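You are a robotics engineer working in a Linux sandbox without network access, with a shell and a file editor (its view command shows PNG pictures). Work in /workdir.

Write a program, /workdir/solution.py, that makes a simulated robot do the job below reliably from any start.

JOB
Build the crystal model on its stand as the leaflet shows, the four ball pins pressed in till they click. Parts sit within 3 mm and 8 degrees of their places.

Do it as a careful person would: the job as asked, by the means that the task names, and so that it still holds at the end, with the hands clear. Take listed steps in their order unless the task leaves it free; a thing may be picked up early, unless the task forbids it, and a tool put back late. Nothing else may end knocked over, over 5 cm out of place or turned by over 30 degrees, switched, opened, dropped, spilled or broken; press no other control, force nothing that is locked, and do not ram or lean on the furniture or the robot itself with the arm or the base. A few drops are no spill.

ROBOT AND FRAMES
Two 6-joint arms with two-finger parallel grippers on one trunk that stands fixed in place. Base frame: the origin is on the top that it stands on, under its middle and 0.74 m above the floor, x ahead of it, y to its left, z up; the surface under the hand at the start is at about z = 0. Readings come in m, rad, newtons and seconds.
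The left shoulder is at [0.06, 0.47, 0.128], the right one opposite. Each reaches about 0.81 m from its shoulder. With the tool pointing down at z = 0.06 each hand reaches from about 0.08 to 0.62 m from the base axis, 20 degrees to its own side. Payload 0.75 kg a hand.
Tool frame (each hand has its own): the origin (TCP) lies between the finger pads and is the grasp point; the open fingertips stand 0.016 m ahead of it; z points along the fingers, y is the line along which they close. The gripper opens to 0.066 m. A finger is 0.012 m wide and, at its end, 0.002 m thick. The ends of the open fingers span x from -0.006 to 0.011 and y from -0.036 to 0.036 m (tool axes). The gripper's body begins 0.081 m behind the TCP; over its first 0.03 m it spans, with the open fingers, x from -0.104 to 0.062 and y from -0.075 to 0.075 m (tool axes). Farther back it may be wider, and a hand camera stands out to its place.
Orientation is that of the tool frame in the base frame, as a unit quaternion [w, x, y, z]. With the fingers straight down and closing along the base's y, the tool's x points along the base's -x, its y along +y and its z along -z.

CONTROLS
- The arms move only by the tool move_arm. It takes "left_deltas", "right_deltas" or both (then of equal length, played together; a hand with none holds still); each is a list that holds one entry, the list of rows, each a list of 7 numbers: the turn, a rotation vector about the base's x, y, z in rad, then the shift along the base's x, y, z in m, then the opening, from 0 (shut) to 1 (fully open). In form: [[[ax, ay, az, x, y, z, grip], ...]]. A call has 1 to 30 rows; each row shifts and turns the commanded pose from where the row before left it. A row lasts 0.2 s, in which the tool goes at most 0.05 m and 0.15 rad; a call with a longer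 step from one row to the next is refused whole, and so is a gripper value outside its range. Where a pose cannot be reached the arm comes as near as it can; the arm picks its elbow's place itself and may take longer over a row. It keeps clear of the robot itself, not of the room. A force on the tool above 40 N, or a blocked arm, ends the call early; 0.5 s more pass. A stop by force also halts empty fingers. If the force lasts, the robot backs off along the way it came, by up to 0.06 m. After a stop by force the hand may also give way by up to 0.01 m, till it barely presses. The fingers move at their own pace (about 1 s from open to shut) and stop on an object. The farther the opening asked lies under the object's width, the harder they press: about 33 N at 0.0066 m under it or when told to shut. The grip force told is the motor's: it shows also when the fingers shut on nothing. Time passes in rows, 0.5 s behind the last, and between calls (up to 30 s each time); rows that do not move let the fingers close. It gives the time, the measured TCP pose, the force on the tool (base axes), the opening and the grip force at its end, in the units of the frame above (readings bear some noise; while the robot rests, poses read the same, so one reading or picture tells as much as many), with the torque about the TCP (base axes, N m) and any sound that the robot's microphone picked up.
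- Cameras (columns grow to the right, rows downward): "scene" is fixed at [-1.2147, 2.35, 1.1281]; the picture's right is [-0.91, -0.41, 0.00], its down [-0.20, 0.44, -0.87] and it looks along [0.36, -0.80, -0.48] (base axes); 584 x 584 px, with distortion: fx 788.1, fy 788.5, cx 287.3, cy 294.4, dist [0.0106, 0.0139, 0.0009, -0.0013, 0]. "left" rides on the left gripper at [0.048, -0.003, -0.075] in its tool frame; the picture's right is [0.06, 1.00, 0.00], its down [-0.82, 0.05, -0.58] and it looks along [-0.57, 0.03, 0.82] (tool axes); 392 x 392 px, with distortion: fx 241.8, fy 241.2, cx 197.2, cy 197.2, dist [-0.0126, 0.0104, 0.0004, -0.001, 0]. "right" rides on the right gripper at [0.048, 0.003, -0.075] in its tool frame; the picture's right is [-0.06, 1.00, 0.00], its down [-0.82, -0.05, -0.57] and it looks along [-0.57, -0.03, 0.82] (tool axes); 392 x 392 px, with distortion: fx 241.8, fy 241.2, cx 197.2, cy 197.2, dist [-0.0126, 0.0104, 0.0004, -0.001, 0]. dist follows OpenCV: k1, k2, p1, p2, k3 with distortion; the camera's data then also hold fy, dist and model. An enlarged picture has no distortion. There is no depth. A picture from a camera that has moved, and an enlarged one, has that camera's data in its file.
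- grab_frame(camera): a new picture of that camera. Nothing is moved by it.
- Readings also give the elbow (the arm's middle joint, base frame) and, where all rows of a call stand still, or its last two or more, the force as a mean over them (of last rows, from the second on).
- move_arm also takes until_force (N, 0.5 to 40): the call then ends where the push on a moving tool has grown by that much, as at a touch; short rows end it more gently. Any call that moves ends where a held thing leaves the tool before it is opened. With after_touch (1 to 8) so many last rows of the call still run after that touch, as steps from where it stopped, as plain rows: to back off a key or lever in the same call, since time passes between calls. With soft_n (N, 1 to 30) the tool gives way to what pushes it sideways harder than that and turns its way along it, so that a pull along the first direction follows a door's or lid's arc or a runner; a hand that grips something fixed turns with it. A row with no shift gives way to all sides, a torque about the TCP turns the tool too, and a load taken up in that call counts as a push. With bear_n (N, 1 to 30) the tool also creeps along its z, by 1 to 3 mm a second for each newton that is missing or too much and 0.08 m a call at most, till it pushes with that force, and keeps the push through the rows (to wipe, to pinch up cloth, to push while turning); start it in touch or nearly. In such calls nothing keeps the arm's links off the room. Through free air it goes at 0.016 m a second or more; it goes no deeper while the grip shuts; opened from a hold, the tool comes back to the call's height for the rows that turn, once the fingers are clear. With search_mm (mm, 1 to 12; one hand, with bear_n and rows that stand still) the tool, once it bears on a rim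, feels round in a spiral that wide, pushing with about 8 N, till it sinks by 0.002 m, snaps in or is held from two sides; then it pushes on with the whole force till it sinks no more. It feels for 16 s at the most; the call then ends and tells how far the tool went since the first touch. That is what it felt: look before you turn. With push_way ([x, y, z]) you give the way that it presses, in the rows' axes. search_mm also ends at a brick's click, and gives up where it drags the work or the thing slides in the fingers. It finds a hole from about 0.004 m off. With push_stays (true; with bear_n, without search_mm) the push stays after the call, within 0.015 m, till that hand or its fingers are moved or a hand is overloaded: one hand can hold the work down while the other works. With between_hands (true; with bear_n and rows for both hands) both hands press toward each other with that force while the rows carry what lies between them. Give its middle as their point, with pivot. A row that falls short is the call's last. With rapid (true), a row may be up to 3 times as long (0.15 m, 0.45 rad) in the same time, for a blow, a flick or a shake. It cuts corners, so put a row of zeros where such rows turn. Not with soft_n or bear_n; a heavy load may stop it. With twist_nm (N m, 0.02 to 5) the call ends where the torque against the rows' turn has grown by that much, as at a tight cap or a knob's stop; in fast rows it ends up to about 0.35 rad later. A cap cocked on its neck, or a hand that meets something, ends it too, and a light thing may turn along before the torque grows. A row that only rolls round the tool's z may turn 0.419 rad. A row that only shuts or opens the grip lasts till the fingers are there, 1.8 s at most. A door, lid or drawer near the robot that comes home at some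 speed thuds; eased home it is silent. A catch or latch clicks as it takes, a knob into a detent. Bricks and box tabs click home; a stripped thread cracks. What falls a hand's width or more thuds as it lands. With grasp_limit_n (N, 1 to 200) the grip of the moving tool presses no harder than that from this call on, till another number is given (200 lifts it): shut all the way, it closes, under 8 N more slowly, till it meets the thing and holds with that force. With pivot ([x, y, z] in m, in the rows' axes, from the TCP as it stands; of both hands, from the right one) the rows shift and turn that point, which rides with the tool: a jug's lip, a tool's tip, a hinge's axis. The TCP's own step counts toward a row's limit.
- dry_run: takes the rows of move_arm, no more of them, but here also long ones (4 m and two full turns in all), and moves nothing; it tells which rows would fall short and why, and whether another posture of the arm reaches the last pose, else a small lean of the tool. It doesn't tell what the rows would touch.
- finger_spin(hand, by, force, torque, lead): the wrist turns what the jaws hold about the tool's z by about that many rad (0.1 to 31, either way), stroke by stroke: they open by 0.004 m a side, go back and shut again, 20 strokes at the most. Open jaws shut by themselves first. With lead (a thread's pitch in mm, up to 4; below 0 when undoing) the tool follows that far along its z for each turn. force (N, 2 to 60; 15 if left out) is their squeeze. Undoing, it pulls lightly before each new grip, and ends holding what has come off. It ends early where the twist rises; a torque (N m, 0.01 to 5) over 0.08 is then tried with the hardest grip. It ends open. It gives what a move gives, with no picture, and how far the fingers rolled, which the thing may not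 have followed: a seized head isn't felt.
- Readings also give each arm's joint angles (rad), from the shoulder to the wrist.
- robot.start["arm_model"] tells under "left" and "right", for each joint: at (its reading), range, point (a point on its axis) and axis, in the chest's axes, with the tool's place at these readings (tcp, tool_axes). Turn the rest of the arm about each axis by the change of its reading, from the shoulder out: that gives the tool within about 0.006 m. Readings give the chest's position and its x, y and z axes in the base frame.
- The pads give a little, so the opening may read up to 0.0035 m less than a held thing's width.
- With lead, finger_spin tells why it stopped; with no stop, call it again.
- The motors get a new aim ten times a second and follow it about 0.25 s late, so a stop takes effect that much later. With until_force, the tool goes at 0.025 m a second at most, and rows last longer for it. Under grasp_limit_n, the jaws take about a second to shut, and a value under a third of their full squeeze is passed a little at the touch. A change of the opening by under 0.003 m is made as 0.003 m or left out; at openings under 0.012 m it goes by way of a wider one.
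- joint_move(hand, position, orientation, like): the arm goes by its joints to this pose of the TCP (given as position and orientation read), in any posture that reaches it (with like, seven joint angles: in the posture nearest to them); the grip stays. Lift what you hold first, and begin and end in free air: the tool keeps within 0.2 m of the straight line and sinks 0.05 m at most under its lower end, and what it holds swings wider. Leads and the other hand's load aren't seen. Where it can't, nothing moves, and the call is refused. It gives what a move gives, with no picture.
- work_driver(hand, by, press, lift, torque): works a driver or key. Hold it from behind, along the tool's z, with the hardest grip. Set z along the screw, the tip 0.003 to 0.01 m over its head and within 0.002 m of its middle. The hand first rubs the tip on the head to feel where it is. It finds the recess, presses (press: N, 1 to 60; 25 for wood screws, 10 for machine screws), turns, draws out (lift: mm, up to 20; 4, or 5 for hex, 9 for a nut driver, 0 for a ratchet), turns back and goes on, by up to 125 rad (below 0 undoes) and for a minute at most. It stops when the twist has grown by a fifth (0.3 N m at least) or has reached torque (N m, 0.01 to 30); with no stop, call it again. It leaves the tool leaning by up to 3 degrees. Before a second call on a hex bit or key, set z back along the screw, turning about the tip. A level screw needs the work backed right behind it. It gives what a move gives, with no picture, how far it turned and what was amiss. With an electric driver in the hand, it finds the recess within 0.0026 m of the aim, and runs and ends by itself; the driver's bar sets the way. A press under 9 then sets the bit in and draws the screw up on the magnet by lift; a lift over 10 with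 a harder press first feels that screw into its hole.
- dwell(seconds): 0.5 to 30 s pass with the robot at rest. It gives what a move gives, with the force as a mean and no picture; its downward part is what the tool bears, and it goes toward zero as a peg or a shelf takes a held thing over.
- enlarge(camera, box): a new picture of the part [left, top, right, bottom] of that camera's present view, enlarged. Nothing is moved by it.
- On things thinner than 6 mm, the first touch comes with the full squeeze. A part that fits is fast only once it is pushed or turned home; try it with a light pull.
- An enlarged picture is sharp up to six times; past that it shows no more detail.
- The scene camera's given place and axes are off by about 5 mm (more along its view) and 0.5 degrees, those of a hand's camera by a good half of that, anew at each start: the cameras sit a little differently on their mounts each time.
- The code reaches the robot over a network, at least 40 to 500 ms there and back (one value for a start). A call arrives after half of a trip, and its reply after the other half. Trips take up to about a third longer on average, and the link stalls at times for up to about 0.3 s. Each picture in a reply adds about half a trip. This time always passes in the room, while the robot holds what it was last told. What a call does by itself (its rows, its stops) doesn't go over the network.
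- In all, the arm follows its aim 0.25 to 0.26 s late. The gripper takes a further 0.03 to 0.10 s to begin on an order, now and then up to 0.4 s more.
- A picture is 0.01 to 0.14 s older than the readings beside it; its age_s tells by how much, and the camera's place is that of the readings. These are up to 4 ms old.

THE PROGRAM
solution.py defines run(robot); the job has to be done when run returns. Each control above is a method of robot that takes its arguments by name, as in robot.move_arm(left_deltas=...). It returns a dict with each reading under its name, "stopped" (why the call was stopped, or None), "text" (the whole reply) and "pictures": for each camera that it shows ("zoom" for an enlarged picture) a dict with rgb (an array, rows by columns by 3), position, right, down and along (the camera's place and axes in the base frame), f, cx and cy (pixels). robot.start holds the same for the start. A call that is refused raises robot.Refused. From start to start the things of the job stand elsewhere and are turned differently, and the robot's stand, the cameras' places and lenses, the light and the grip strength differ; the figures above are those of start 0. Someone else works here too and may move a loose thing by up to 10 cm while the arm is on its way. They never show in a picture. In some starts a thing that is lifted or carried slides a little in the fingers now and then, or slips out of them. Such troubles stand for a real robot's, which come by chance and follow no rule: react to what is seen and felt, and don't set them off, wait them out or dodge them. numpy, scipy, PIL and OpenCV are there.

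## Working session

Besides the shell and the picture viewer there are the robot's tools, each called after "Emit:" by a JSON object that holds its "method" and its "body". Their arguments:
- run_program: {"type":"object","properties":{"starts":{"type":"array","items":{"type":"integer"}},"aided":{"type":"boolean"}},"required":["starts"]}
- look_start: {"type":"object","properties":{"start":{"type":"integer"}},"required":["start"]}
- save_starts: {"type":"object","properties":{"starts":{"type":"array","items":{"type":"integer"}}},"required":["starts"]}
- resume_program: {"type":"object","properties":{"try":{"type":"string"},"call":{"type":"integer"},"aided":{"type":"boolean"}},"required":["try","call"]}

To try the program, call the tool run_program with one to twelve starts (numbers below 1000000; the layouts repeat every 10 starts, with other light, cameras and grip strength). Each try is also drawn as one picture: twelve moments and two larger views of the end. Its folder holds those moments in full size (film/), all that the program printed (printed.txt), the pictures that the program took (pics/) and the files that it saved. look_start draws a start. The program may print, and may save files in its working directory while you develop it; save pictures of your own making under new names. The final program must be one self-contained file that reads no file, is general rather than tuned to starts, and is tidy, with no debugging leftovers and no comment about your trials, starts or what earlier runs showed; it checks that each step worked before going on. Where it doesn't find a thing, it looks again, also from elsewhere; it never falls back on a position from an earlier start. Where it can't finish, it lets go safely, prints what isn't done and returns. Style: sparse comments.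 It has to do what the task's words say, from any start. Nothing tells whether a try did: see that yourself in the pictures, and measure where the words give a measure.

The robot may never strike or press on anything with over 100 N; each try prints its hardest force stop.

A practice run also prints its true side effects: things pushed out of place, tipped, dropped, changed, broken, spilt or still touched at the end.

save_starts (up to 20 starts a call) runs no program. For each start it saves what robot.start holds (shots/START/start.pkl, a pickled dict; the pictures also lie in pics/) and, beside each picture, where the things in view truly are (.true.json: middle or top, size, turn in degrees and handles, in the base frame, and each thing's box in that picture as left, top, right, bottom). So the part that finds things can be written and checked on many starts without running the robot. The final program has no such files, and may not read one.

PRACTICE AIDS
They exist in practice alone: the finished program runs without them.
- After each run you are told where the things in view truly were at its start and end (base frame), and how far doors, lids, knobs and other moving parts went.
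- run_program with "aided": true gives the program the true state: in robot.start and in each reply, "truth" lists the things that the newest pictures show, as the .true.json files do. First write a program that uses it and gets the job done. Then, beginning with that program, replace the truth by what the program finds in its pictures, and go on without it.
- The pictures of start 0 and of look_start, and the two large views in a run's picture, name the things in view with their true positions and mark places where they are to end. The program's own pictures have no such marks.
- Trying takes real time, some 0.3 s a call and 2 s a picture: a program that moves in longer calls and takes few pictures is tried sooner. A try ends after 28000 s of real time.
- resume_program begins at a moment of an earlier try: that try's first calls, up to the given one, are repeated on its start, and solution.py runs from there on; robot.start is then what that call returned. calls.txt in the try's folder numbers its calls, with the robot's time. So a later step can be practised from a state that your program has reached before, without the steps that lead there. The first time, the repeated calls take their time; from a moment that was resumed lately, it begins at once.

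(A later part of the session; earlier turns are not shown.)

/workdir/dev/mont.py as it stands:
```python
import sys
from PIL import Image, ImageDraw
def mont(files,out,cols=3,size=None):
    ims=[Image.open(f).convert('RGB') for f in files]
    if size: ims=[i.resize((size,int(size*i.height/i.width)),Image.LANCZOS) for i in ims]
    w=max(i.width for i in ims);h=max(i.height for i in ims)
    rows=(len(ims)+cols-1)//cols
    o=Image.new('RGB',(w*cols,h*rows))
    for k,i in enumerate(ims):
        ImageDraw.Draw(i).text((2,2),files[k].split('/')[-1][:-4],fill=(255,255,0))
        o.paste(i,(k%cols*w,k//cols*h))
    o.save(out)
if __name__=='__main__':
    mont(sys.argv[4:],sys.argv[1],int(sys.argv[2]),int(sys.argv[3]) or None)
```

Emit:
{"method": "run_program", "body": {"starts": [20,21,22,23,24,25,26,27,28,29], "aided": true}}

```text
start 20: the program ran to its end; ended at 169 s after 96 calls; force stops 0; side effects: none; picture: runs/007_start20/film.png
truly, at the start (base frame, m): crystal model stand middle [0.304, 0.068, 0.075], turned 99.0 degrees; green bead middle [0.069, 0.31, 0.016], turned 148.0 degrees; green bead middle [0.191, 0.229, 0.016], turned 47.0 degrees; green bead middle [0.231, 0.428, 0.025], turned -65.0 degrees; green bead middle [0.382, 0.257, 0.025], turned -173.0 degrees; red bead middle [0.273, 0.278, 0.023], turned -146.0 degrees; green bead middle [0.289, 0.382, 0.025], turned -72.0 degrees; green bead middle [0.278, 0.171, 0.017], turned 127.0 degrees; green bead middle [0.424, 0.419, 0.025], turned -177.0 degrees; red bead middle [0.435, 0.253, 0.023], turned -136.0 degrees; grey spindle bead middle [0.499, 0.363, 0.036], turned 85.0 degrees; black spacer tube middle [0.255, -0.16, 0.039], turned -90.0 degrees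; black spacer tube middle [0.315, -0.16, 0.039], turned -90.0 degrees; black spacer tube middle [0.375, -0.16, 0.039], turned -90.0 degrees; black spacer tube middle [0.435, -0.16, 0.039], turned -90.0 degrees; white square frame middle [0.4, -0.295, 0.021], turned -90.0 degrees
truly, at the end (base frame, m): crystal model stand middle [0.304, 0.068, 0.075], turned 99.0 degrees; green bead middle [0.069, 0.31, 0.016], turned 148.0 degrees; green bead middle [0.191, 0.229, 0.016], turned 47.0 degrees; green bead middle [0.231, 0.428, 0.025], turned -65.0 degrees; green bead middle [0.382, 0.257, 0.025], turned -173.0 degrees; red bead middle [0.273, 0.278, 0.023], turned -146.0 degrees; green bead middle [0.289, 0.382, 0.025], turned -72.0 degrees; green bead middle [0.278, 0.171, 0.017], turned 127.0 degrees; green bead middle [0.424, 0.419, 0.025], turned -177.0 degrees; red bead middle [0.435, 0.253, 0.023], turned -136.0 degrees; grey spindle bead middle [0.499, 0.363, 0.036], turned 85.0 degrees; black spacer tube middle [0.255, -0.16, 0.039], turned -90.0 degrees; black spacer tube middle [0.315, -0.16, 0.039], turned -90.0 degrees; black spacer tube middle [0.375, -0.16, 0.039], turned -90.0 degrees; black spacer tube middle [0.435, -0.16, 0.039], turned -90.0 degrees; white square frame middle [0.4, -0.295, 0.021], turned -90.0 degrees
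[-3.  9. -0.  6. -9. -4.] [-4.  1.  8.  6. -9. -2.] [  3.   1.  10.  -7. -10.   5.] [ 4.  1.  5. -9. -8. 13.] [ 4.  9.  1. -5. -4.  3.] [ 2.  5. -6. -3.  2.  5.] [-4.  7. -5. -0. -0. -2.] [-1.  7.  3.  3. -2.  0.] [ -2.   6.   4.   8.  -9. -10.] [ 2.  3.  5.  1. -9.  1.] [ 2.  1. 13. -2. -8.  6.] [  4.   6.  -3.   1. -10.   0.] [ 3. -4.  9. -5. -9.  2.] [  2.   6. -13.  -5.   5.   4.] [ 3.  6. -9. -1.  2.  0.] [  2.   4. -14.  -3.   4.   1.] [ 1.  2. -9. -1.  1.  3.] [-3. -4.  1.  0. -4. -2.] [ -1.   6.  -4.  10.  -7. -11.] [ 3.  8.  3.  4. -5. -3.]

start 21: the program ran to its end; ended at 172 s after 96 calls; force stops 0; side effects: none; picture: runs/007_start21/film.png
truly, at the start (base frame, m): crystal model stand middle [0.294, -0.039, 0.075], turned -172.0 degrees; green bead middle [0.253, 0.255, 0.025], turned 5.0 degrees; green bead middle [0.321, 0.427, 0.016], turned 127.0 degrees; green bead middle [0.349, 0.168, 0.025], turned 155.0 degrees; green bead middle [0.409, 0.21, 0.025], turned 115.0 degrees; green bead middle [0.488, 0.041, 0.017], turned -15.0 degrees; green bead middle [0.24, 0.068, 0.017], turned -9.0 degrees; green bead middle [0.409, 0.117, 0.025], turned 26.0 degrees; red bead middle [0.341, 0.337, 0.023], turned -49.0 degrees; grey spindle bead middle [0.394, 0.36, 0.045], turned 31.0 degrees; black spacer tube middle [0.248, -0.257, 0.039], turned -91.0 degrees; black spacer tube middle [0.308, -0.258, 0.039], turned -91.0 degrees; black spacer tube middle [0.368, -0.258, 0.039], turned -91.0 degrees; black spacer tube middle [0.428, -0.259, 0.039], turned -91.0 degrees; white square frame middle [0.391, -0.394, 0.021], turned -91.0 degrees; red ball pin middle [0.29, -0.298, 0.019], turned 90.0 degrees
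truly, at the end (base frame, m): crystal model stand middle [0.294, -0.039, 0.075], turned -172.0 degrees; green bead middle [0.253, 0.255, 0.025], turned 5.0 degrees; green bead middle [0.321, 0.427, 0.016], turned 127.0 degrees; green bead middle [0.349, 0.168, 0.025], turned 155.0 degrees; green bead middle [0.409, 0.21, 0.025], turned 115.0 degrees; green bead middle [0.488, 0.041, 0.017], turned -15.0 degrees; green bead middle [0.24, 0.068, 0.017], turned -9.0 degrees; green bead middle [0.409, 0.117, 0.025], turned 26.0 degrees; red bead middle [0.341, 0.337, 0.023], turned -49.0 degrees; grey spindle bead middle [0.394, 0.36, 0.045], turned 31.0 degrees; black spacer tube middle [0.248, -0.257, 0.039], turned -91.0 degrees; black spacer tube middle [0.308, -0.258, 0.039], turned -91.0 degrees; black spacer tube middle [0.368, -0.258, 0.039], turned -91.0 degrees; black spacer tube middle [0.428, -0.259, 0.039], turned -91.0 degrees; white square frame middle [0.391, -0.394, 0.021], turned -91.0 degrees; red ball pin middle [0.29, -0.298, 0.019], turned 90.0 degrees
[  5.   1.   8. -10. -11.  10.] [ 2. -4. 17. -5. -9.  7.] [ 7. -4. 12. -4. -5.  2.] [ 3. -2.  5. -6. -5.  8.] [  1. -11.  13.  -4.  -7.  -3.] [ 3.  2. -4. -0.  3. -2.] [ 1. -2.  2.  4. -3. -1.] [ 0.  1.  6. -1. -3.  1.] [ 0.  5. -1. -0. -7.  1.] [ 3. -4. 17.  1. -9.  2.] [ -1.   2.   3.   4. -10.  -2.] [ -5.   3.   7.  -1. -10.  -3.] [ 1. -3. 11. -2. -7. -0.] [  1.   2.   1. -10.  -4.   8.] [ 3.  2.  0. -3.  0. -0.] [-0.  4. -6.  0.  6. -2.] [-3.  6. -8.  4.  3. -5.] [-4.  1.  7.  6. -2. -9.] [-0.  5.  2.  6. -8. -7.] [ -8.   9.  -3.  13.  -6. -14.]

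start 22: the program ran to its end; ended at 179 s after 96 calls; force stops 0; side effects: none; picture: runs/007_start22/film.png
truly, at the start (base frame, m): crystal model stand middle [0.288, 0.029, 0.075], turned 11.0 degrees; green bead middle [0.266, 0.452, 0.025], turned 13.0 degrees; green bead middle [0.131, 0.301, 0.016], turned -158.0 degrees; green bead middle [0.272, 0.165, 0.016], turned 124.0 degrees; red bead middle [0.18, 0.241, 0.014], turned -47.0 degrees; green bead middle [0.359, 0.493, 0.016], turned 6.0 degrees; green bead middle [0.51, 0.331, 0.017], turned 92.0 degrees; green bead middle [0.423, 0.375, 0.025], turned -2.0 degrees; green bead middle [0.455, 0.218, 0.025], turned -18.0 degrees; red bead middle [0.455, 0.509, 0.015], turned -161.0 degrees; grey spindle bead middle [0.376, 0.302, 0.045], turned 86.0 degrees; black spacer tube middle [0.256, -0.152, 0.039], turned -94.0 degrees; black spacer tube middle [0.316, -0.156, 0.039], turned -94.0 degrees; black spacer tube middle [0.376, -0.16, 0.039], turned -94.0 degrees; black spacer tube middle [0.436, -0.163, 0.039], turned -94.0 degrees; white square frame middle [0.392, -0.296, 0.021], turned -94.0 degrees
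truly, at the end (base frame, m): crystal model stand middle [0.288, 0.029, 0.075], turned 11.0 degrees; green bead middle [0.266, 0.452, 0.025], turned 13.0 degrees; green bead middle [0.131, 0.301, 0.016], turned -158.0 degrees; green bead middle [0.272, 0.165, 0.016], turned 124.0 degrees; red bead middle [0.18, 0.241, 0.014], turned -47.0 degrees; green bead middle [0.359, 0.493, 0.016], turned 6.0 degrees; green bead middle [0.51, 0.331, 0.017], turned 92.0 degrees; green bead middle [0.423, 0.375, 0.025], turned -2.0 degrees; green bead middle [0.455, 0.218, 0.025], turned -18.0 degrees; red bead middle [0.455, 0.509, 0.015], turned -161.0 degrees; grey spindle bead middle [0.376, 0.302, 0.045], turned 86.0 degrees; black spacer tube middle [0.256, -0.152, 0.039], turned -94.0 degrees; black spacer tube middle [0.316, -0.156, 0.039], turned -94.0 degrees; black spacer tube middle [0.376, -0.16, 0.039], turned -94.0 degrees; black spacer tube middle [0.436, -0.163, 0.039], turned -94.0 degrees; white square frame middle [0.392, -0.296, 0.021], turned -94.0 degrees
[  4.   5.   0.  -7. -14.  10.] [-0.  4.  9. -2. -4.  5.] [ 4. -4.  9. -4. -5.  4.] [ 4.  2.  6. -8. -3.  9.] [ 5. -0. -1. -5. -2.  1.] [  2.   7. -12.   2.   6.  -3.] [ 6.  2. -6. -2. -0.  5.] [-1.  1.  6.  4. -6. -1.] [  0.  -0.   2.   4. -11.  -6.] [ 5.  3. -2. -8. -6. 13.] [ 1. -1.  8. -3. -7.  8.] [ 4.  5. -2.  1. -7.  5.] [ 2.  0.  6. -4. -5.  4.] [ 3.  4. -5. -7. -4.  9.] [ 4. -3. 13. -3. -9.  3.] [-0.  4.  0. -1. -1.  2.] [ 1.  0.  4.  3. -5. -5.] [-2.  0. 14.  2. -6.  2.] [ 1.  3.  1.  5. -7. -1.] [ -0.   4.   4.   0. -11.   3.]

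start 23: the program ran to its end; ended at 179 s after 96 calls; force stops 0; side effects: none; picture: runs/007_start23/film.png
truly, at the start (base frame, m): crystal model stand middle [0.303, 0.011, 0.075], turned 47.0 degrees; green bead middle [0.188, 0.494, 0.017], turned 50.0 degrees; green bead middle [0.26, 0.371, 0.025], turned -90.0 degrees; green bead middle [0.074, 0.268, 0.016], turned -91.0 degrees; green bead middle [0.445, 0.269, 0.025], turned -36.0 degrees; green bead middle [0.325, 0.309, 0.025], turned -90.0 degrees; green bead middle [0.374, 0.251, 0.025], turned 139.0 degrees; green bead middle [0.268, 0.579, 0.017], turned 167.0 degrees; green bead middle [0.468, 0.366, 0.025], turned -74.0 degrees; red bead middle [0.294, 0.249, 0.023], turned 150.0 degrees; grey spindle bead middle [0.404, 0.403, 0.045], turned 46.0 degrees; black spacer tube middle [0.252, -0.16, 0.039], turned -88.0 degrees; black spacer tube middle [0.312, -0.158, 0.039], turned -88.0 degrees; black spacer tube middle [0.372, -0.156, 0.039], turned -88.0 degrees; black spacer tube middle [0.432, -0.154, 0.039], turned -88.0 degrees; white square frame middle [0.402, -0.29, 0.021], turned -88.0 degrees
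truly, at the end (base frame, m): crystal model stand middle [0.303, 0.011, 0.075], turned 47.0 degrees; green bead middle [0.188, 0.494, 0.017], turned 50.0 degrees; green bead middle [0.26, 0.371, 0.025], turned -90.0 degrees; green bead middle [0.074, 0.268, 0.016], turned -91.0 degrees; green bead middle [0.445, 0.269, 0.025], turned -36.0 degrees; green bead middle [0.325, 0.309, 0.025], turned -90.0 degrees; green bead middle [0.374, 0.251, 0.025], turned 139.0 degrees; green bead middle [0.268, 0.579, 0.017], turned 167.0 degrees; green bead middle [0.468, 0.366, 0.025], turned -74.0 degrees; red bead middle [0.294, 0.249, 0.023], turned 150.0 degrees; grey spindle bead middle [0.404, 0.403, 0.045], turned 46.0 degrees; black spacer tube middle [0.252, -0.16, 0.039], turned -88.0 degrees; white square frame middle [0.402, -0.29, 0.021], turned -88.0 degrees; red ball pin middle [0.288, -0.313, 0.019], turned -41.0 degrees; red ball pin middle [0.17, -0.24, 0.01], turned -140.0 degrees; red ball pin middle [0.197, -0.299, 0.013], turned 145.0 degrees
[ -1.   3.   7.   3. -11.  -3.] [-3.  1.  9.  4. -5. -1.] [  1.  -2.  12.   2. -11.  -3.] [-2.  1.  5. -6. -8.  3.] [  5. -10.  19.  -7. -11.   0.] [ 1. -3.  6. -2. -5. -1.] [ 0.  5. -0.  4. -1. -3.] [-2.  4.  6. -1. -3. -1.] [ 1.  3.  9.  5. -7. -6.] [ -6.  -1.   7.   6. -10.  -9.] [-4.  0.  0.  2. -8.  0.] [  2.   1.   4.  -0. -14.   3.] [-2. -2. 12. -4. -8.  1.] [ 1. -3.  2. -4. -1.  6.] [ 1. -8. 11. -5. -6.  4.] [ 1.  4. -5. -2.  3.  2.] [-1.  1.  2.  4. -1. -6.] [-6.  0.  1.  4. -4. -2.] [  1.   0.   6.   5. -10.  -3.] [ -3.   3.   0.  -3. -10.   6.]

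start 24: the program ran to its end; ended at 169 s after 96 calls; force stops 0; side effects: none; picture: runs/007_start24/film.png
truly, at the start (base frame, m): crystal model stand middle [0.355, 0.058, 0.075], turned 33.0 degrees; green bead middle [0.101, 0.23, 0.016], turned 64.0 degrees; green bead middle [0.277, 0.42, 0.025], turned 5.0 degrees; green bead middle [0.26, 0.247, 0.025], turned -90.0 degrees; green bead middle [0.489, 0.355, 0.025], turned 93.0 degrees; red bead middle [0.26, 0.309, 0.023], turned -90.0 degrees; green bead middle [0.442, 0.216, 0.025], turned -96.0 degrees; green bead middle [0.325, 0.247, 0.025], turned -90.0 degrees; green bead middle [0.476, 0.435, 0.025], turned 81.0 degrees; green bead middle [0.479, 0.296, 0.025], turned -79.0 degrees; red bead middle [0.306, 0.479, 0.014], turned -4.0 degrees; grey spindle bead middle [0.366, 0.302, 0.045], turned -27.0 degrees; black spacer tube middle [0.255, -0.16, 0.039], turned -90.0 degrees; black spacer tube middle [0.315, -0.16, 0.039], turned -90.0 degrees; black spacer tube middle [0.375, -0.16, 0.039], turned -90.0 degrees; black spacer tube middle [0.435, -0.16, 0.039], turned -90.0 degrees
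truly, at the end (base frame, m): crystal model stand middle [0.355, 0.058, 0.075], turned 33.0 degrees; green bead middle [0.101, 0.23, 0.016], turned 64.0 degrees; green bead middle [0.277, 0.42, 0.025], turned 5.0 degrees; green bead middle [0.26, 0.247, 0.025], turned -90.0 degrees; green bead middle [0.489, 0.355, 0.025], turned 93.0 degrees; red bead middle [0.26, 0.309, 0.023], turned -90.0 degrees; green bead middle [0.442, 0.216, 0.025], turned -96.0 degrees; green bead middle [0.325, 0.247, 0.025], turned -90.0 degrees; green bead middle [0.476, 0.435, 0.025], turned 81.0 degrees; green bead middle [0.479, 0.296, 0.025], turned -79.0 degrees; red bead middle [0.306, 0.479, 0.014], turned -4.0 degrees; grey spindle bead middle [0.366, 0.302, 0.045], turned -27.0 degrees; black spacer tube middle [0.255, -0.16, 0.039], turned -90.0 degrees; black spacer tube middle [0.315, -0.16, 0.039], turned -90.0 degrees; black spacer tube middle [0.375, -0.16, 0.039], turned -90.0 degrees; black spacer tube middle [0.435, -0.16, 0.039], turned -90.0 degrees
[ 3.  3. -1. -6. -9.  4.] [ 2.  4. 10. -7. -7.  9.] [ 6.  5.  6. -5. -3.  4.] [ 3.  3. -1. -6. -2.  3.] [ 2. -0.  3. -5. -1.  1.] [ 0.  4. -2.  2. -0. -2.] [-0.  3. -1.  6.  0. -9.] [-1. -1.  8.  3. -4. -3.] [  1.  -1.   4.   4.  -9. -11.] [ -1.   3.   5.  -2. -14.   4.] [-1.  3.  2. -1. -1.  3.] [ 4.  4. -5. -4. -2.  4.] [ 4.  2. -6. -3.  1.  0.] [ 1.  2. -6.  1. -1. -1.] [ 2.  5. -9. -1.  4. -0.] [ 2.  2. -4. -1. -3. -0.] [ 2. -1. -1.  3. -6. -3.] [ 1. -3.  6. -0. -6. -1.] [ 6.  0. -3. -4. -9.  2.] [ 4.  0. 10.  2. -8. -3.]

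start 25: the program ran to its end; ended at 197 s after 96 calls; force stops 0; side effects: none; picture: runs/007_start25/film.png
truly, at the start (base frame, m): crystal model stand middle [0.325, 0.05, 0.075], turned 150.0 degrees; green bead middle [0.195, 0.259, 0.025], turned -66.0 degrees; green bead middle [0.088, 0.337, 0.016], turned 127.0 degrees; green bead middle [0.093, 0.241, 0.016], turned -162.0 degrees; green bead middle [0.402, 0.324, 0.025], turned -67.0 degrees; red bead middle [0.148, 0.364, 0.015], turned 137.0 degrees; green bead middle [0.229, 0.558, 0.017], turned -8.0 degrees; green bead middle [0.322, 0.456, 0.025], turned 8.0 degrees; green bead middle [0.34, 0.305, 0.026], turned -176.0 degrees; green bead middle [0.164, 0.201, 0.016], turned -96.0 degrees; red bead middle [0.337, 0.229, 0.023], turned -69.0 degrees; grey spindle bead middle [0.281, 0.256, 0.045], turned 61.0 degrees; black spacer tube middle [0.205, -0.16, 0.039], turned -90.0 degrees; black spacer tube middle [0.265, -0.16, 0.039], turned -90.0 degrees; black spacer tube middle [0.325, -0.16, 0.039], turned -90.0 degrees; black spacer tube middle [0.385, -0.16, 0.039], turned -90.0 degrees
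truly, at the end (base frame, m): crystal model stand middle [0.325, 0.05, 0.075], turned 150.0 degrees; green bead middle [0.195, 0.259, 0.025], turned -66.0 degrees; green bead middle [0.088, 0.337, 0.016], turned 127.0 degrees; green bead middle [0.093, 0.241, 0.016], turned -162.0 degrees; green bead middle [0.402, 0.324, 0.025], turned -67.0 degrees; red bead middle [0.148, 0.364, 0.015], turned 137.0 degrees; green bead middle [0.229, 0.558, 0.017], turned -8.0 degrees; green bead middle [0.322, 0.456, 0.025], turned 8.0 degrees; green bead middle [0.34, 0.305, 0.026], turned -176.0 degrees; green bead middle [0.164, 0.201, 0.016], turned -96.0 degrees; red bead middle [0.337, 0.229, 0.023], turned -69.0 degrees; grey spindle bead middle [0.281, 0.256, 0.045], turned 61.0 degrees; black spacer tube middle [0.205, -0.16, 0.039], turned -90.0 degrees; black spacer tube middle [0.265, -0.16, 0.039], turned -90.0 degrees; black spacer tube middle [0.325, -0.16, 0.039], turned -90.0 degrees; black spacer tube middle [0.385, -0.16, 0.039], turned -90.0 degrees
[-3.  1.  1.  9. -7. -9.] [-1. -2. 12. -1. -9.  3.] [ 5. -4. 10. -4. -7.  2.] [ 5.  2. -0. -6. -0.  9.] [ 4. -3.  7. -3. -2.  2.] [ 2.  2. -2. -2.  4.  2.] [-2.  2. -0.  3.  2. -5.] [-3. -1. 10.  4. -4. -6.] [ 2. -4.  9.  4. -6. -6.] [ 2.  4.  3. -3. -7.  6.] [ -1.  -4.  11.   0. -10.   1.] [ 1.  0.  2. -3. -7. -0.] [  0.  -5.  17.  -2. -10.  -0.] [ 4. -5.  6. -5. -6.  6.] [ 3. -5. 11. -4. -4.  1.] [ 1. -2.  9.  1. -2. -0.] [-0. -3. -1. -0.  1. -5.] [ 0. -6.  9.  2. -3. -1.] [ -1.  -3.   1.   7.  -5. -10.] [ -0.   1.   0.  10.  -9. -13.]

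start 26: the program ran to its end; ended at 169 s after 96 calls; force stops 0; side effects: none; picture: runs/007_start26/film.png
truly, at the start (base frame, m): crystal model stand middle [0.238, -0.094, 0.075], turned 36.0 degrees; green bead middle [0.116, 0.355, 0.016], turned -118.0 degrees; green bead middle [0.077, 0.243, 0.016], turned -131.0 degrees; green bead middle [0.16, 0.17, 0.017], turned 61.0 degrees; green bead middle [0.453, 0.252, 0.025], turned 150.0 degrees; red bead middle [0.239, 0.195, 0.023], turned 114.0 degrees; green bead middle [0.353, 0.123, 0.025], turned -75.0 degrees; green bead middle [0.55, 0.178, 0.017], turned -9.0 degrees; green bead middle [0.403, 0.379, 0.016], turned 0.0 degrees; green bead middle [0.491, 0.378, 0.016], turned 86.0 degrees; red bead middle [0.413, 0.106, 0.023], turned -139.0 degrees; grey spindle bead middle [0.464, 0.305, 0.045], turned -66.0 degrees; black spacer tube middle [0.255, -0.26, 0.039], turned -90.0 degrees; black spacer tube middle [0.315, -0.26, 0.039], turned -90.0 degrees; black spacer tube middle [0.375, -0.26, 0.039], turned -90.0 degrees; black spacer tube middle [0.435, -0.26, 0.039], turned -90.0 degrees
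truly, at the end (base frame, m): crystal model stand middle [0.238, -0.094, 0.075], turned 36.0 degrees; green bead middle [0.116, 0.355, 0.016], turned -118.0 degrees; green bead middle [0.077, 0.243, 0.016], turned -131.0 degrees; green bead middle [0.16, 0.17, 0.017], turned 61.0 degrees; green bead middle [0.453, 0.252, 0.025], turned 150.0 degrees; red bead middle [0.239, 0.195, 0.023], turned 114.0 degrees; green bead middle [0.353, 0.123, 0.025], turned -75.0 degrees; green bead middle [0.55, 0.178, 0.017], turned -9.0 degrees; green bead middle [0.403, 0.379, 0.016], turned 0.0 degrees; green bead middle [0.491, 0.378, 0.016], turned 86.0 degrees; red bead middle [0.413, 0.106, 0.023], turned -139.0 degrees; grey spindle bead middle [0.464, 0.305, 0.045], turned -66.0 degrees; black spacer tube middle [0.315, -0.26, 0.039], turned -90.0 degrees; black spacer tube middle [0.375, -0.26, 0.039], turned -90.0 degrees; black spacer tube middle [0.435, -0.26, 0.039], turned -90.0 degrees; white square frame middle [0.4, -0.395, 0.021], turned -90.0 degrees
[ -5.   1.   6.   2. -11.  -5.] [ -1.  -1.  14.  -1. -11.   2.] [  5.  -6.   9.  -2. -10.   0.] [ 1. -2.  1. -3. -5.  3.] [  1.  -7.   8.  -1. -12.  -4.] [ 3. -6.  6. -1. -4. -1.] [ 0.  2. -4.  5. -0. -7.] [-3. -4. 17.  2. -9. -7.] [ 1. -1. -1.  8. -3. -6.] [ -0.  -1.   8.   8.  -6. -11.] [ 2.  7. -7. -5.  0.  7.] [ 6.  4.  3. -3. -1. -0.] [ 4. 11. -9. -1.  2.  5.] [ 6.  4.  6. -2. -3.  1.] [-1.  5.  3.  2.  1. -5.] [ 1.  9. -9.  3. -2. -3.] [-2.  8.  3.  3. -4. -3.] [ -1.   8.  -5.   8.  -6. -10.] [  2.   5.  14.   2. -10.  -6.] [ 3. 11. -3.  1. -8.  1.]

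start 27: the program ran to its end; ended at 185 s after 96 calls; force stops 0; side effects: none; picture: runs/007_start27/film.png
truly, at the start (base frame, m): crystal model stand middle [0.237, 0.072, 0.075], turned 113.0 degrees; green bead middle [0.093, 0.25, 0.016], turned 131.0 degrees; green bead middle [0.23, 0.363, 0.025], turned 130.0 degrees; green bead middle [0.287, 0.418, 0.025], turned -7.0 degrees; red bead middle [0.044, 0.34, 0.014], turned -174.0 degrees; green bead middle [0.301, 0.226, 0.025], turned 178.0 degrees; green bead middle [0.457, 0.229, 0.025], turned -45.0 degrees; green bead middle [0.383, 0.5, 0.016], turned -16.0 degrees; green bead middle [0.38, 0.247, 0.025], turned -102.0 degrees; red bead middle [0.324, 0.339, 0.023], turned -22.0 degrees; grey spindle bead middle [0.471, 0.396, 0.045], turned 25.0 degrees; black spacer tube middle [0.255, -0.16, 0.039], turned -90.0 degrees; black spacer tube middle [0.315, -0.16, 0.039], turned -90.0 degrees; black spacer tube middle [0.375, -0.16, 0.039], turned -90.0 degrees; black spacer tube middle [0.435, -0.16, 0.039], turned -90.0 degrees; white square frame middle [0.4, -0.295, 0.021], turned -90.0 degrees
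truly, at the end (base frame, m): crystal model stand middle [0.237, 0.072, 0.075], turned 113.0 degrees; green bead middle [0.093, 0.25, 0.016], turned 131.0 degrees; green bead middle [0.23, 0.363, 0.025], turned 130.0 degrees; green bead middle [0.287, 0.418, 0.025], turned -7.0 degrees; red bead middle [0.044, 0.34, 0.014], turned -174.0 degrees; green bead middle [0.301, 0.226, 0.025], turned 178.0 degrees; green bead middle [0.457, 0.229, 0.025], turned -45.0 degrees; green bead middle [0.383, 0.5, 0.016], turned -16.0 degrees; green bead middle [0.38, 0.247, 0.025], turned -102.0 degrees; red bead middle [0.324, 0.339, 0.023], turned -22.0 degrees; grey spindle bead middle [0.471, 0.396, 0.045], turned 25.0 degrees; black spacer tube middle [0.255, -0.16, 0.039], turned -90.0 degrees; black spacer tube middle [0.315, -0.16, 0.039], turned -90.0 degrees; black spacer tube middle [0.375, -0.16, 0.039], turned -90.0 degrees; black spacer tube middle [0.435, -0.16, 0.039], turned -90.0 degrees; white square frame middle [0.4, -0.295, 0.021], turned -90.0 degrees
[ 3.  6.  1.  0. -8.  0.] [ 2.  2. 12. -2. -5.  4.] [ 4.  2. 12. -5. -6.  3.] [ 6. -2. -1. -4.  2.  9.] [ 3.  0.  8. -3.  0. -2.] [ 1.  5. -5. -0.  0.  1.] [ 0.  7. -1.  1.  4. -4.] [-1.  2.  8.  3. -5. -2.] [ -4.   4.   3.   5.  -1. -11.] [-4.  4. -0.  7. -5. -8.] [ 2.  1.  0. -2.  0.  1.] [-1.  1. -2.  7. -5. -8.] [-0.  3.  2.  1.  0. -5.] [ 1.  3. -2. -2. -4. -3.] [ 3. -6.  8. -5. -5. -0.] [ -0.  11. -20.   1.  12.  -3.] [-1.  1. -7.  4.  0. -4.] [-3. -1.  6.  1. -3. -3.] [ 1. -1. -2.  7. -5. -8.] [-3.  4. -4.  1. -6. -6.]

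start 28: the program ran to its end; ended at 192 s after 96 calls; force stops 0; side effects: none; picture: runs/007_start28/film.png
truly, at the start (base frame, m): crystal model stand middle [0.38, 0.062, 0.075], turned 178.0 degrees; green bead middle [0.063, 0.32, 0.016], turned -76.0 degrees; green bead middle [0.221, 0.336, 0.025], turned 5.0 degrees; green bead middle [0.176, 0.226, 0.016], turned 125.0 degrees; green bead middle [0.342, 0.287, 0.025], turned 97.0 degrees; red bead middle [0.199, 0.498, 0.014], turned 4.0 degrees; green bead middle [0.48, 0.271, 0.025], turned -165.0 degrees; green bead middle [0.511, 0.343, 0.017], turned -98.0 degrees; green bead middle [0.437, 0.152, 0.017], turned 135.0 degrees; green bead middle [0.483, 0.454, 0.025], turned 68.0 degrees; red bead middle [0.273, 0.171, 0.014], turned -12.0 degrees; grey spindle bead middle [0.351, 0.203, 0.036], turned 67.0 degrees; black spacer tube middle [0.255, -0.16, 0.039], turned -90.0 degrees; black spacer tube middle [0.315, -0.16, 0.039], turned -90.0 degrees; black spacer tube middle [0.375, -0.16, 0.039], turned -90.0 degrees; black spacer tube middle [0.435, -0.16, 0.039], turned -90.0 degrees
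truly, at the end (base frame, m): crystal model stand middle [0.38, 0.062, 0.075], turned 178.0 degrees; green bead middle [0.063, 0.32, 0.016], turned -76.0 degrees; green bead middle [0.342, 0.287, 0.025], turned 97.0 degrees; green bead middle [0.48, 0.271, 0.025], turned -165.0 degrees; green bead middle [0.511, 0.343, 0.017], turned -98.0 degrees; green bead middle [0.437, 0.152, 0.017], turned 135.0 degrees; green bead middle [0.483, 0.454, 0.025], turned 68.0 degrees; red bead middle [0.273, 0.171, 0.014], turned -12.0 degrees; grey spindle bead middle [0.351, 0.203, 0.036], turned 67.0 degrees; black spacer tube middle [0.255, -0.16, 0.039], turned -90.0 degrees; black spacer tube middle [0.315, -0.16, 0.039], turned -90.0 degrees; black spacer tube middle [0.375, -0.16, 0.039], turned -90.0 degrees; black spacer tube middle [0.435, -0.16, 0.039], turned -90.0 degrees; white square frame middle [0.4, -0.295, 0.021], turned -90.0 degrees; red ball pin middle [0.255, -0.215, 0.057], turned -90.0 degrees; red ball pin middle [0.152, -0.189, 0.01], turned -94.0 degrees
[-1.  5.  1.  3. -7. -5.] [ 2.  3.  7. -5. -5.  3.] [ 4.  1.  1. -3. -2.  1.] [ 1.  5. -5. -3. -1.  7.] [ 1. -1. -2.  0.  4. -2.] [ 1.  4. -5.  0.  0. -3.] [ 1.  1. -5.  1.  1. -3.] [-0.  1.  8.  3. -6. -1.] [ 2.  3.  2.  5. -8. -8.] [-2.  5. -3.  1. -5. -1.] [  2.  -3.  10.  -3. -11.   5.] [  4.   3.   6.  -2. -10.   2.] [  6.  -5.  18.  -4. -13.   3.] [ 1. -0.  1. -5. -4.  5.] [ 4.  0.  9. -3. -7. -1.] [  2.   8. -11.  -2.   8.   3.] [ 1.  4. -6.  3.  2.  0.] [-1.  4. -2.  1.  1. -2.] [  1.  -0.   0.  10.  -7. -10.] [ 1.  2.  7.  5. -6. -5.]

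start 29: the program ran to its end; ended at 175 s after 96 calls; force stops 0; side effects: none; picture: runs/007_start29/film.png
truly, at the start (base frame, m): crystal model stand middle [0.323, 0.042, 0.075], turned -73.0 degrees; green bead middle [0.254, 0.518, 0.016], turned -23.0 degrees; green bead middle [0.271, 0.292, 0.025], turned -99.0 degrees; green bead middle [0.329, 0.415, 0.025], turned -63.0 degrees; red bead middle [0.123, 0.248, 0.014], turned 15.0 degrees; green bead middle [0.362, 0.353, 0.025], turned -21.0 degrees; green bead middle [0.481, 0.377, 0.025], turned 176.0 degrees; green bead middle [0.452, 0.554, 0.017], turned -69.0 degrees; green bead middle [0.424, 0.359, 0.025], turned -11.0 degrees; red bead middle [0.453, 0.253, 0.023], turned -74.0 degrees; grey spindle bead middle [0.387, 0.259, 0.045], turned -66.0 degrees; black spacer tube middle [0.249, -0.165, 0.039], turned -87.0 degrees; black spacer tube middle [0.309, -0.161, 0.039], turned -87.0 degrees; black spacer tube middle [0.369, -0.157, 0.039], turned -87.0 degrees; black spacer tube middle [0.429, -0.154, 0.039], turned -87.0 degrees; white square frame middle [0.402, -0.291, 0.021], turned -87.0 degrees
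truly, at the end (base frame, m): crystal model stand middle [0.402, 0.092, 0.076], turned -72.0 degrees; green bead middle [0.254, 0.518, 0.016], turned -23.0 degrees; green bead middle [0.271, 0.292, 0.025], turned -99.0 degrees; green bead middle [0.329, 0.415, 0.025], turned -63.0 degrees; red bead middle [0.123, 0.248, 0.014], turned 15.0 degrees; green bead middle [0.362, 0.353, 0.025], turned -21.0 degrees; green bead middle [0.481, 0.377, 0.025], turned 176.0 degrees; green bead middle [0.452, 0.554, 0.017], turned -69.0 degrees; green bead middle [0.424, 0.359, 0.025], turned -11.0 degrees; red bead middle [0.453, 0.253, 0.023], turned -74.0 degrees; grey spindle bead middle [0.387, 0.259, 0.045], turned -66.0 degrees; black spacer tube middle [0.249, -0.165, 0.039], turned -87.0 degrees; black spacer tube middle [0.309, -0.161, 0.039], turned -87.0 degrees; black spacer tube middle [0.369, -0.157, 0.039], turned -87.0 degrees; black spacer tube middle [0.429, -0.154, 0.039], turned -87.0 degrees; white square frame middle [0.402, -0.291, 0.021], turned -87.0 degrees
[  4.   1.   3.  -6. -10.  11.] [ 2. -2. 13. -4. -7. 10.] [ 7. -0.  6. -6. -8.  7.] [  2.   7. -11.  -5.  -0.   8.] [ 4.  2.  1. -2. -4.  4.] [ 1.  1. -5. -2. -0.  1.] [ 1.  2. -2.  5. -2. -6.] [ 1.  1.  7.  2. -5.  0.] [ 1.  0.  6.  4. -9. -6.] [  2.   4.   3.  -1. -10.   1.] [ -5.  -4.  13.   0. -11.  -0.] [  1.   5.   0.  -2. -12.   1.] [ 3. -6.  9. -4. -7. -1.] [ 3. -3.  2. -9. -6.  6.] [  6. -11.   7.  -6.  -2.   8.] [  2. -10.  15.   1.  -7.  -3.] [-2. -3. -7.  2.  4. -3.] [-5. -2.  5.  6. -1. -5.] [ -3.   0.   8.   7.  -7. -11.] [  2.  -1.   8.  -2. -12.   5.]
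```

```bash
cd /workdir; ls runs/007_start20/pics | grep png | tr '\n' ' '
```

```text
000_left.png 000_right.png 000_scene.png 005_zoom.png 008_zoom.png 010_zoom.png 013_zoom.png 015_zoom.png 017_zoom.png 020_zoom.png 023_zoom.png 025_zoom.png 028_zoom.png 030_zoom.png 033_zoom.png 035_zoom.png 038_zoom.png 040_zoom.png 043_zoom.png 045_zoom.png 048_zoom.png 050_zoom.png 053_zoom.png 055_zoom.png 058_zoom.png 060_zoom.png 064_zoom.png 067_zoom.png 069_zoom.png 072_zoom.png 074_zoom.png 076_zoom.png 079_zoom.png 081_zoom.png 084_zoom.png 086_zoom.png 088_zoom.png 091_zoom.png 093_zoom.png 096_zoom.png 098_zoom.png 101_zoom.png 103_zoom.png 105_zoom.png 108_zoom.png 110_zoom.png 112_zoom.png 115_zoom.png 117_zoom.png 
```

```bash
cd /workdir; python3 dev/mont.py v/a.png 5 0 runs/007_start2?/pics/074_zoom.png
```

```text
(no output)
```

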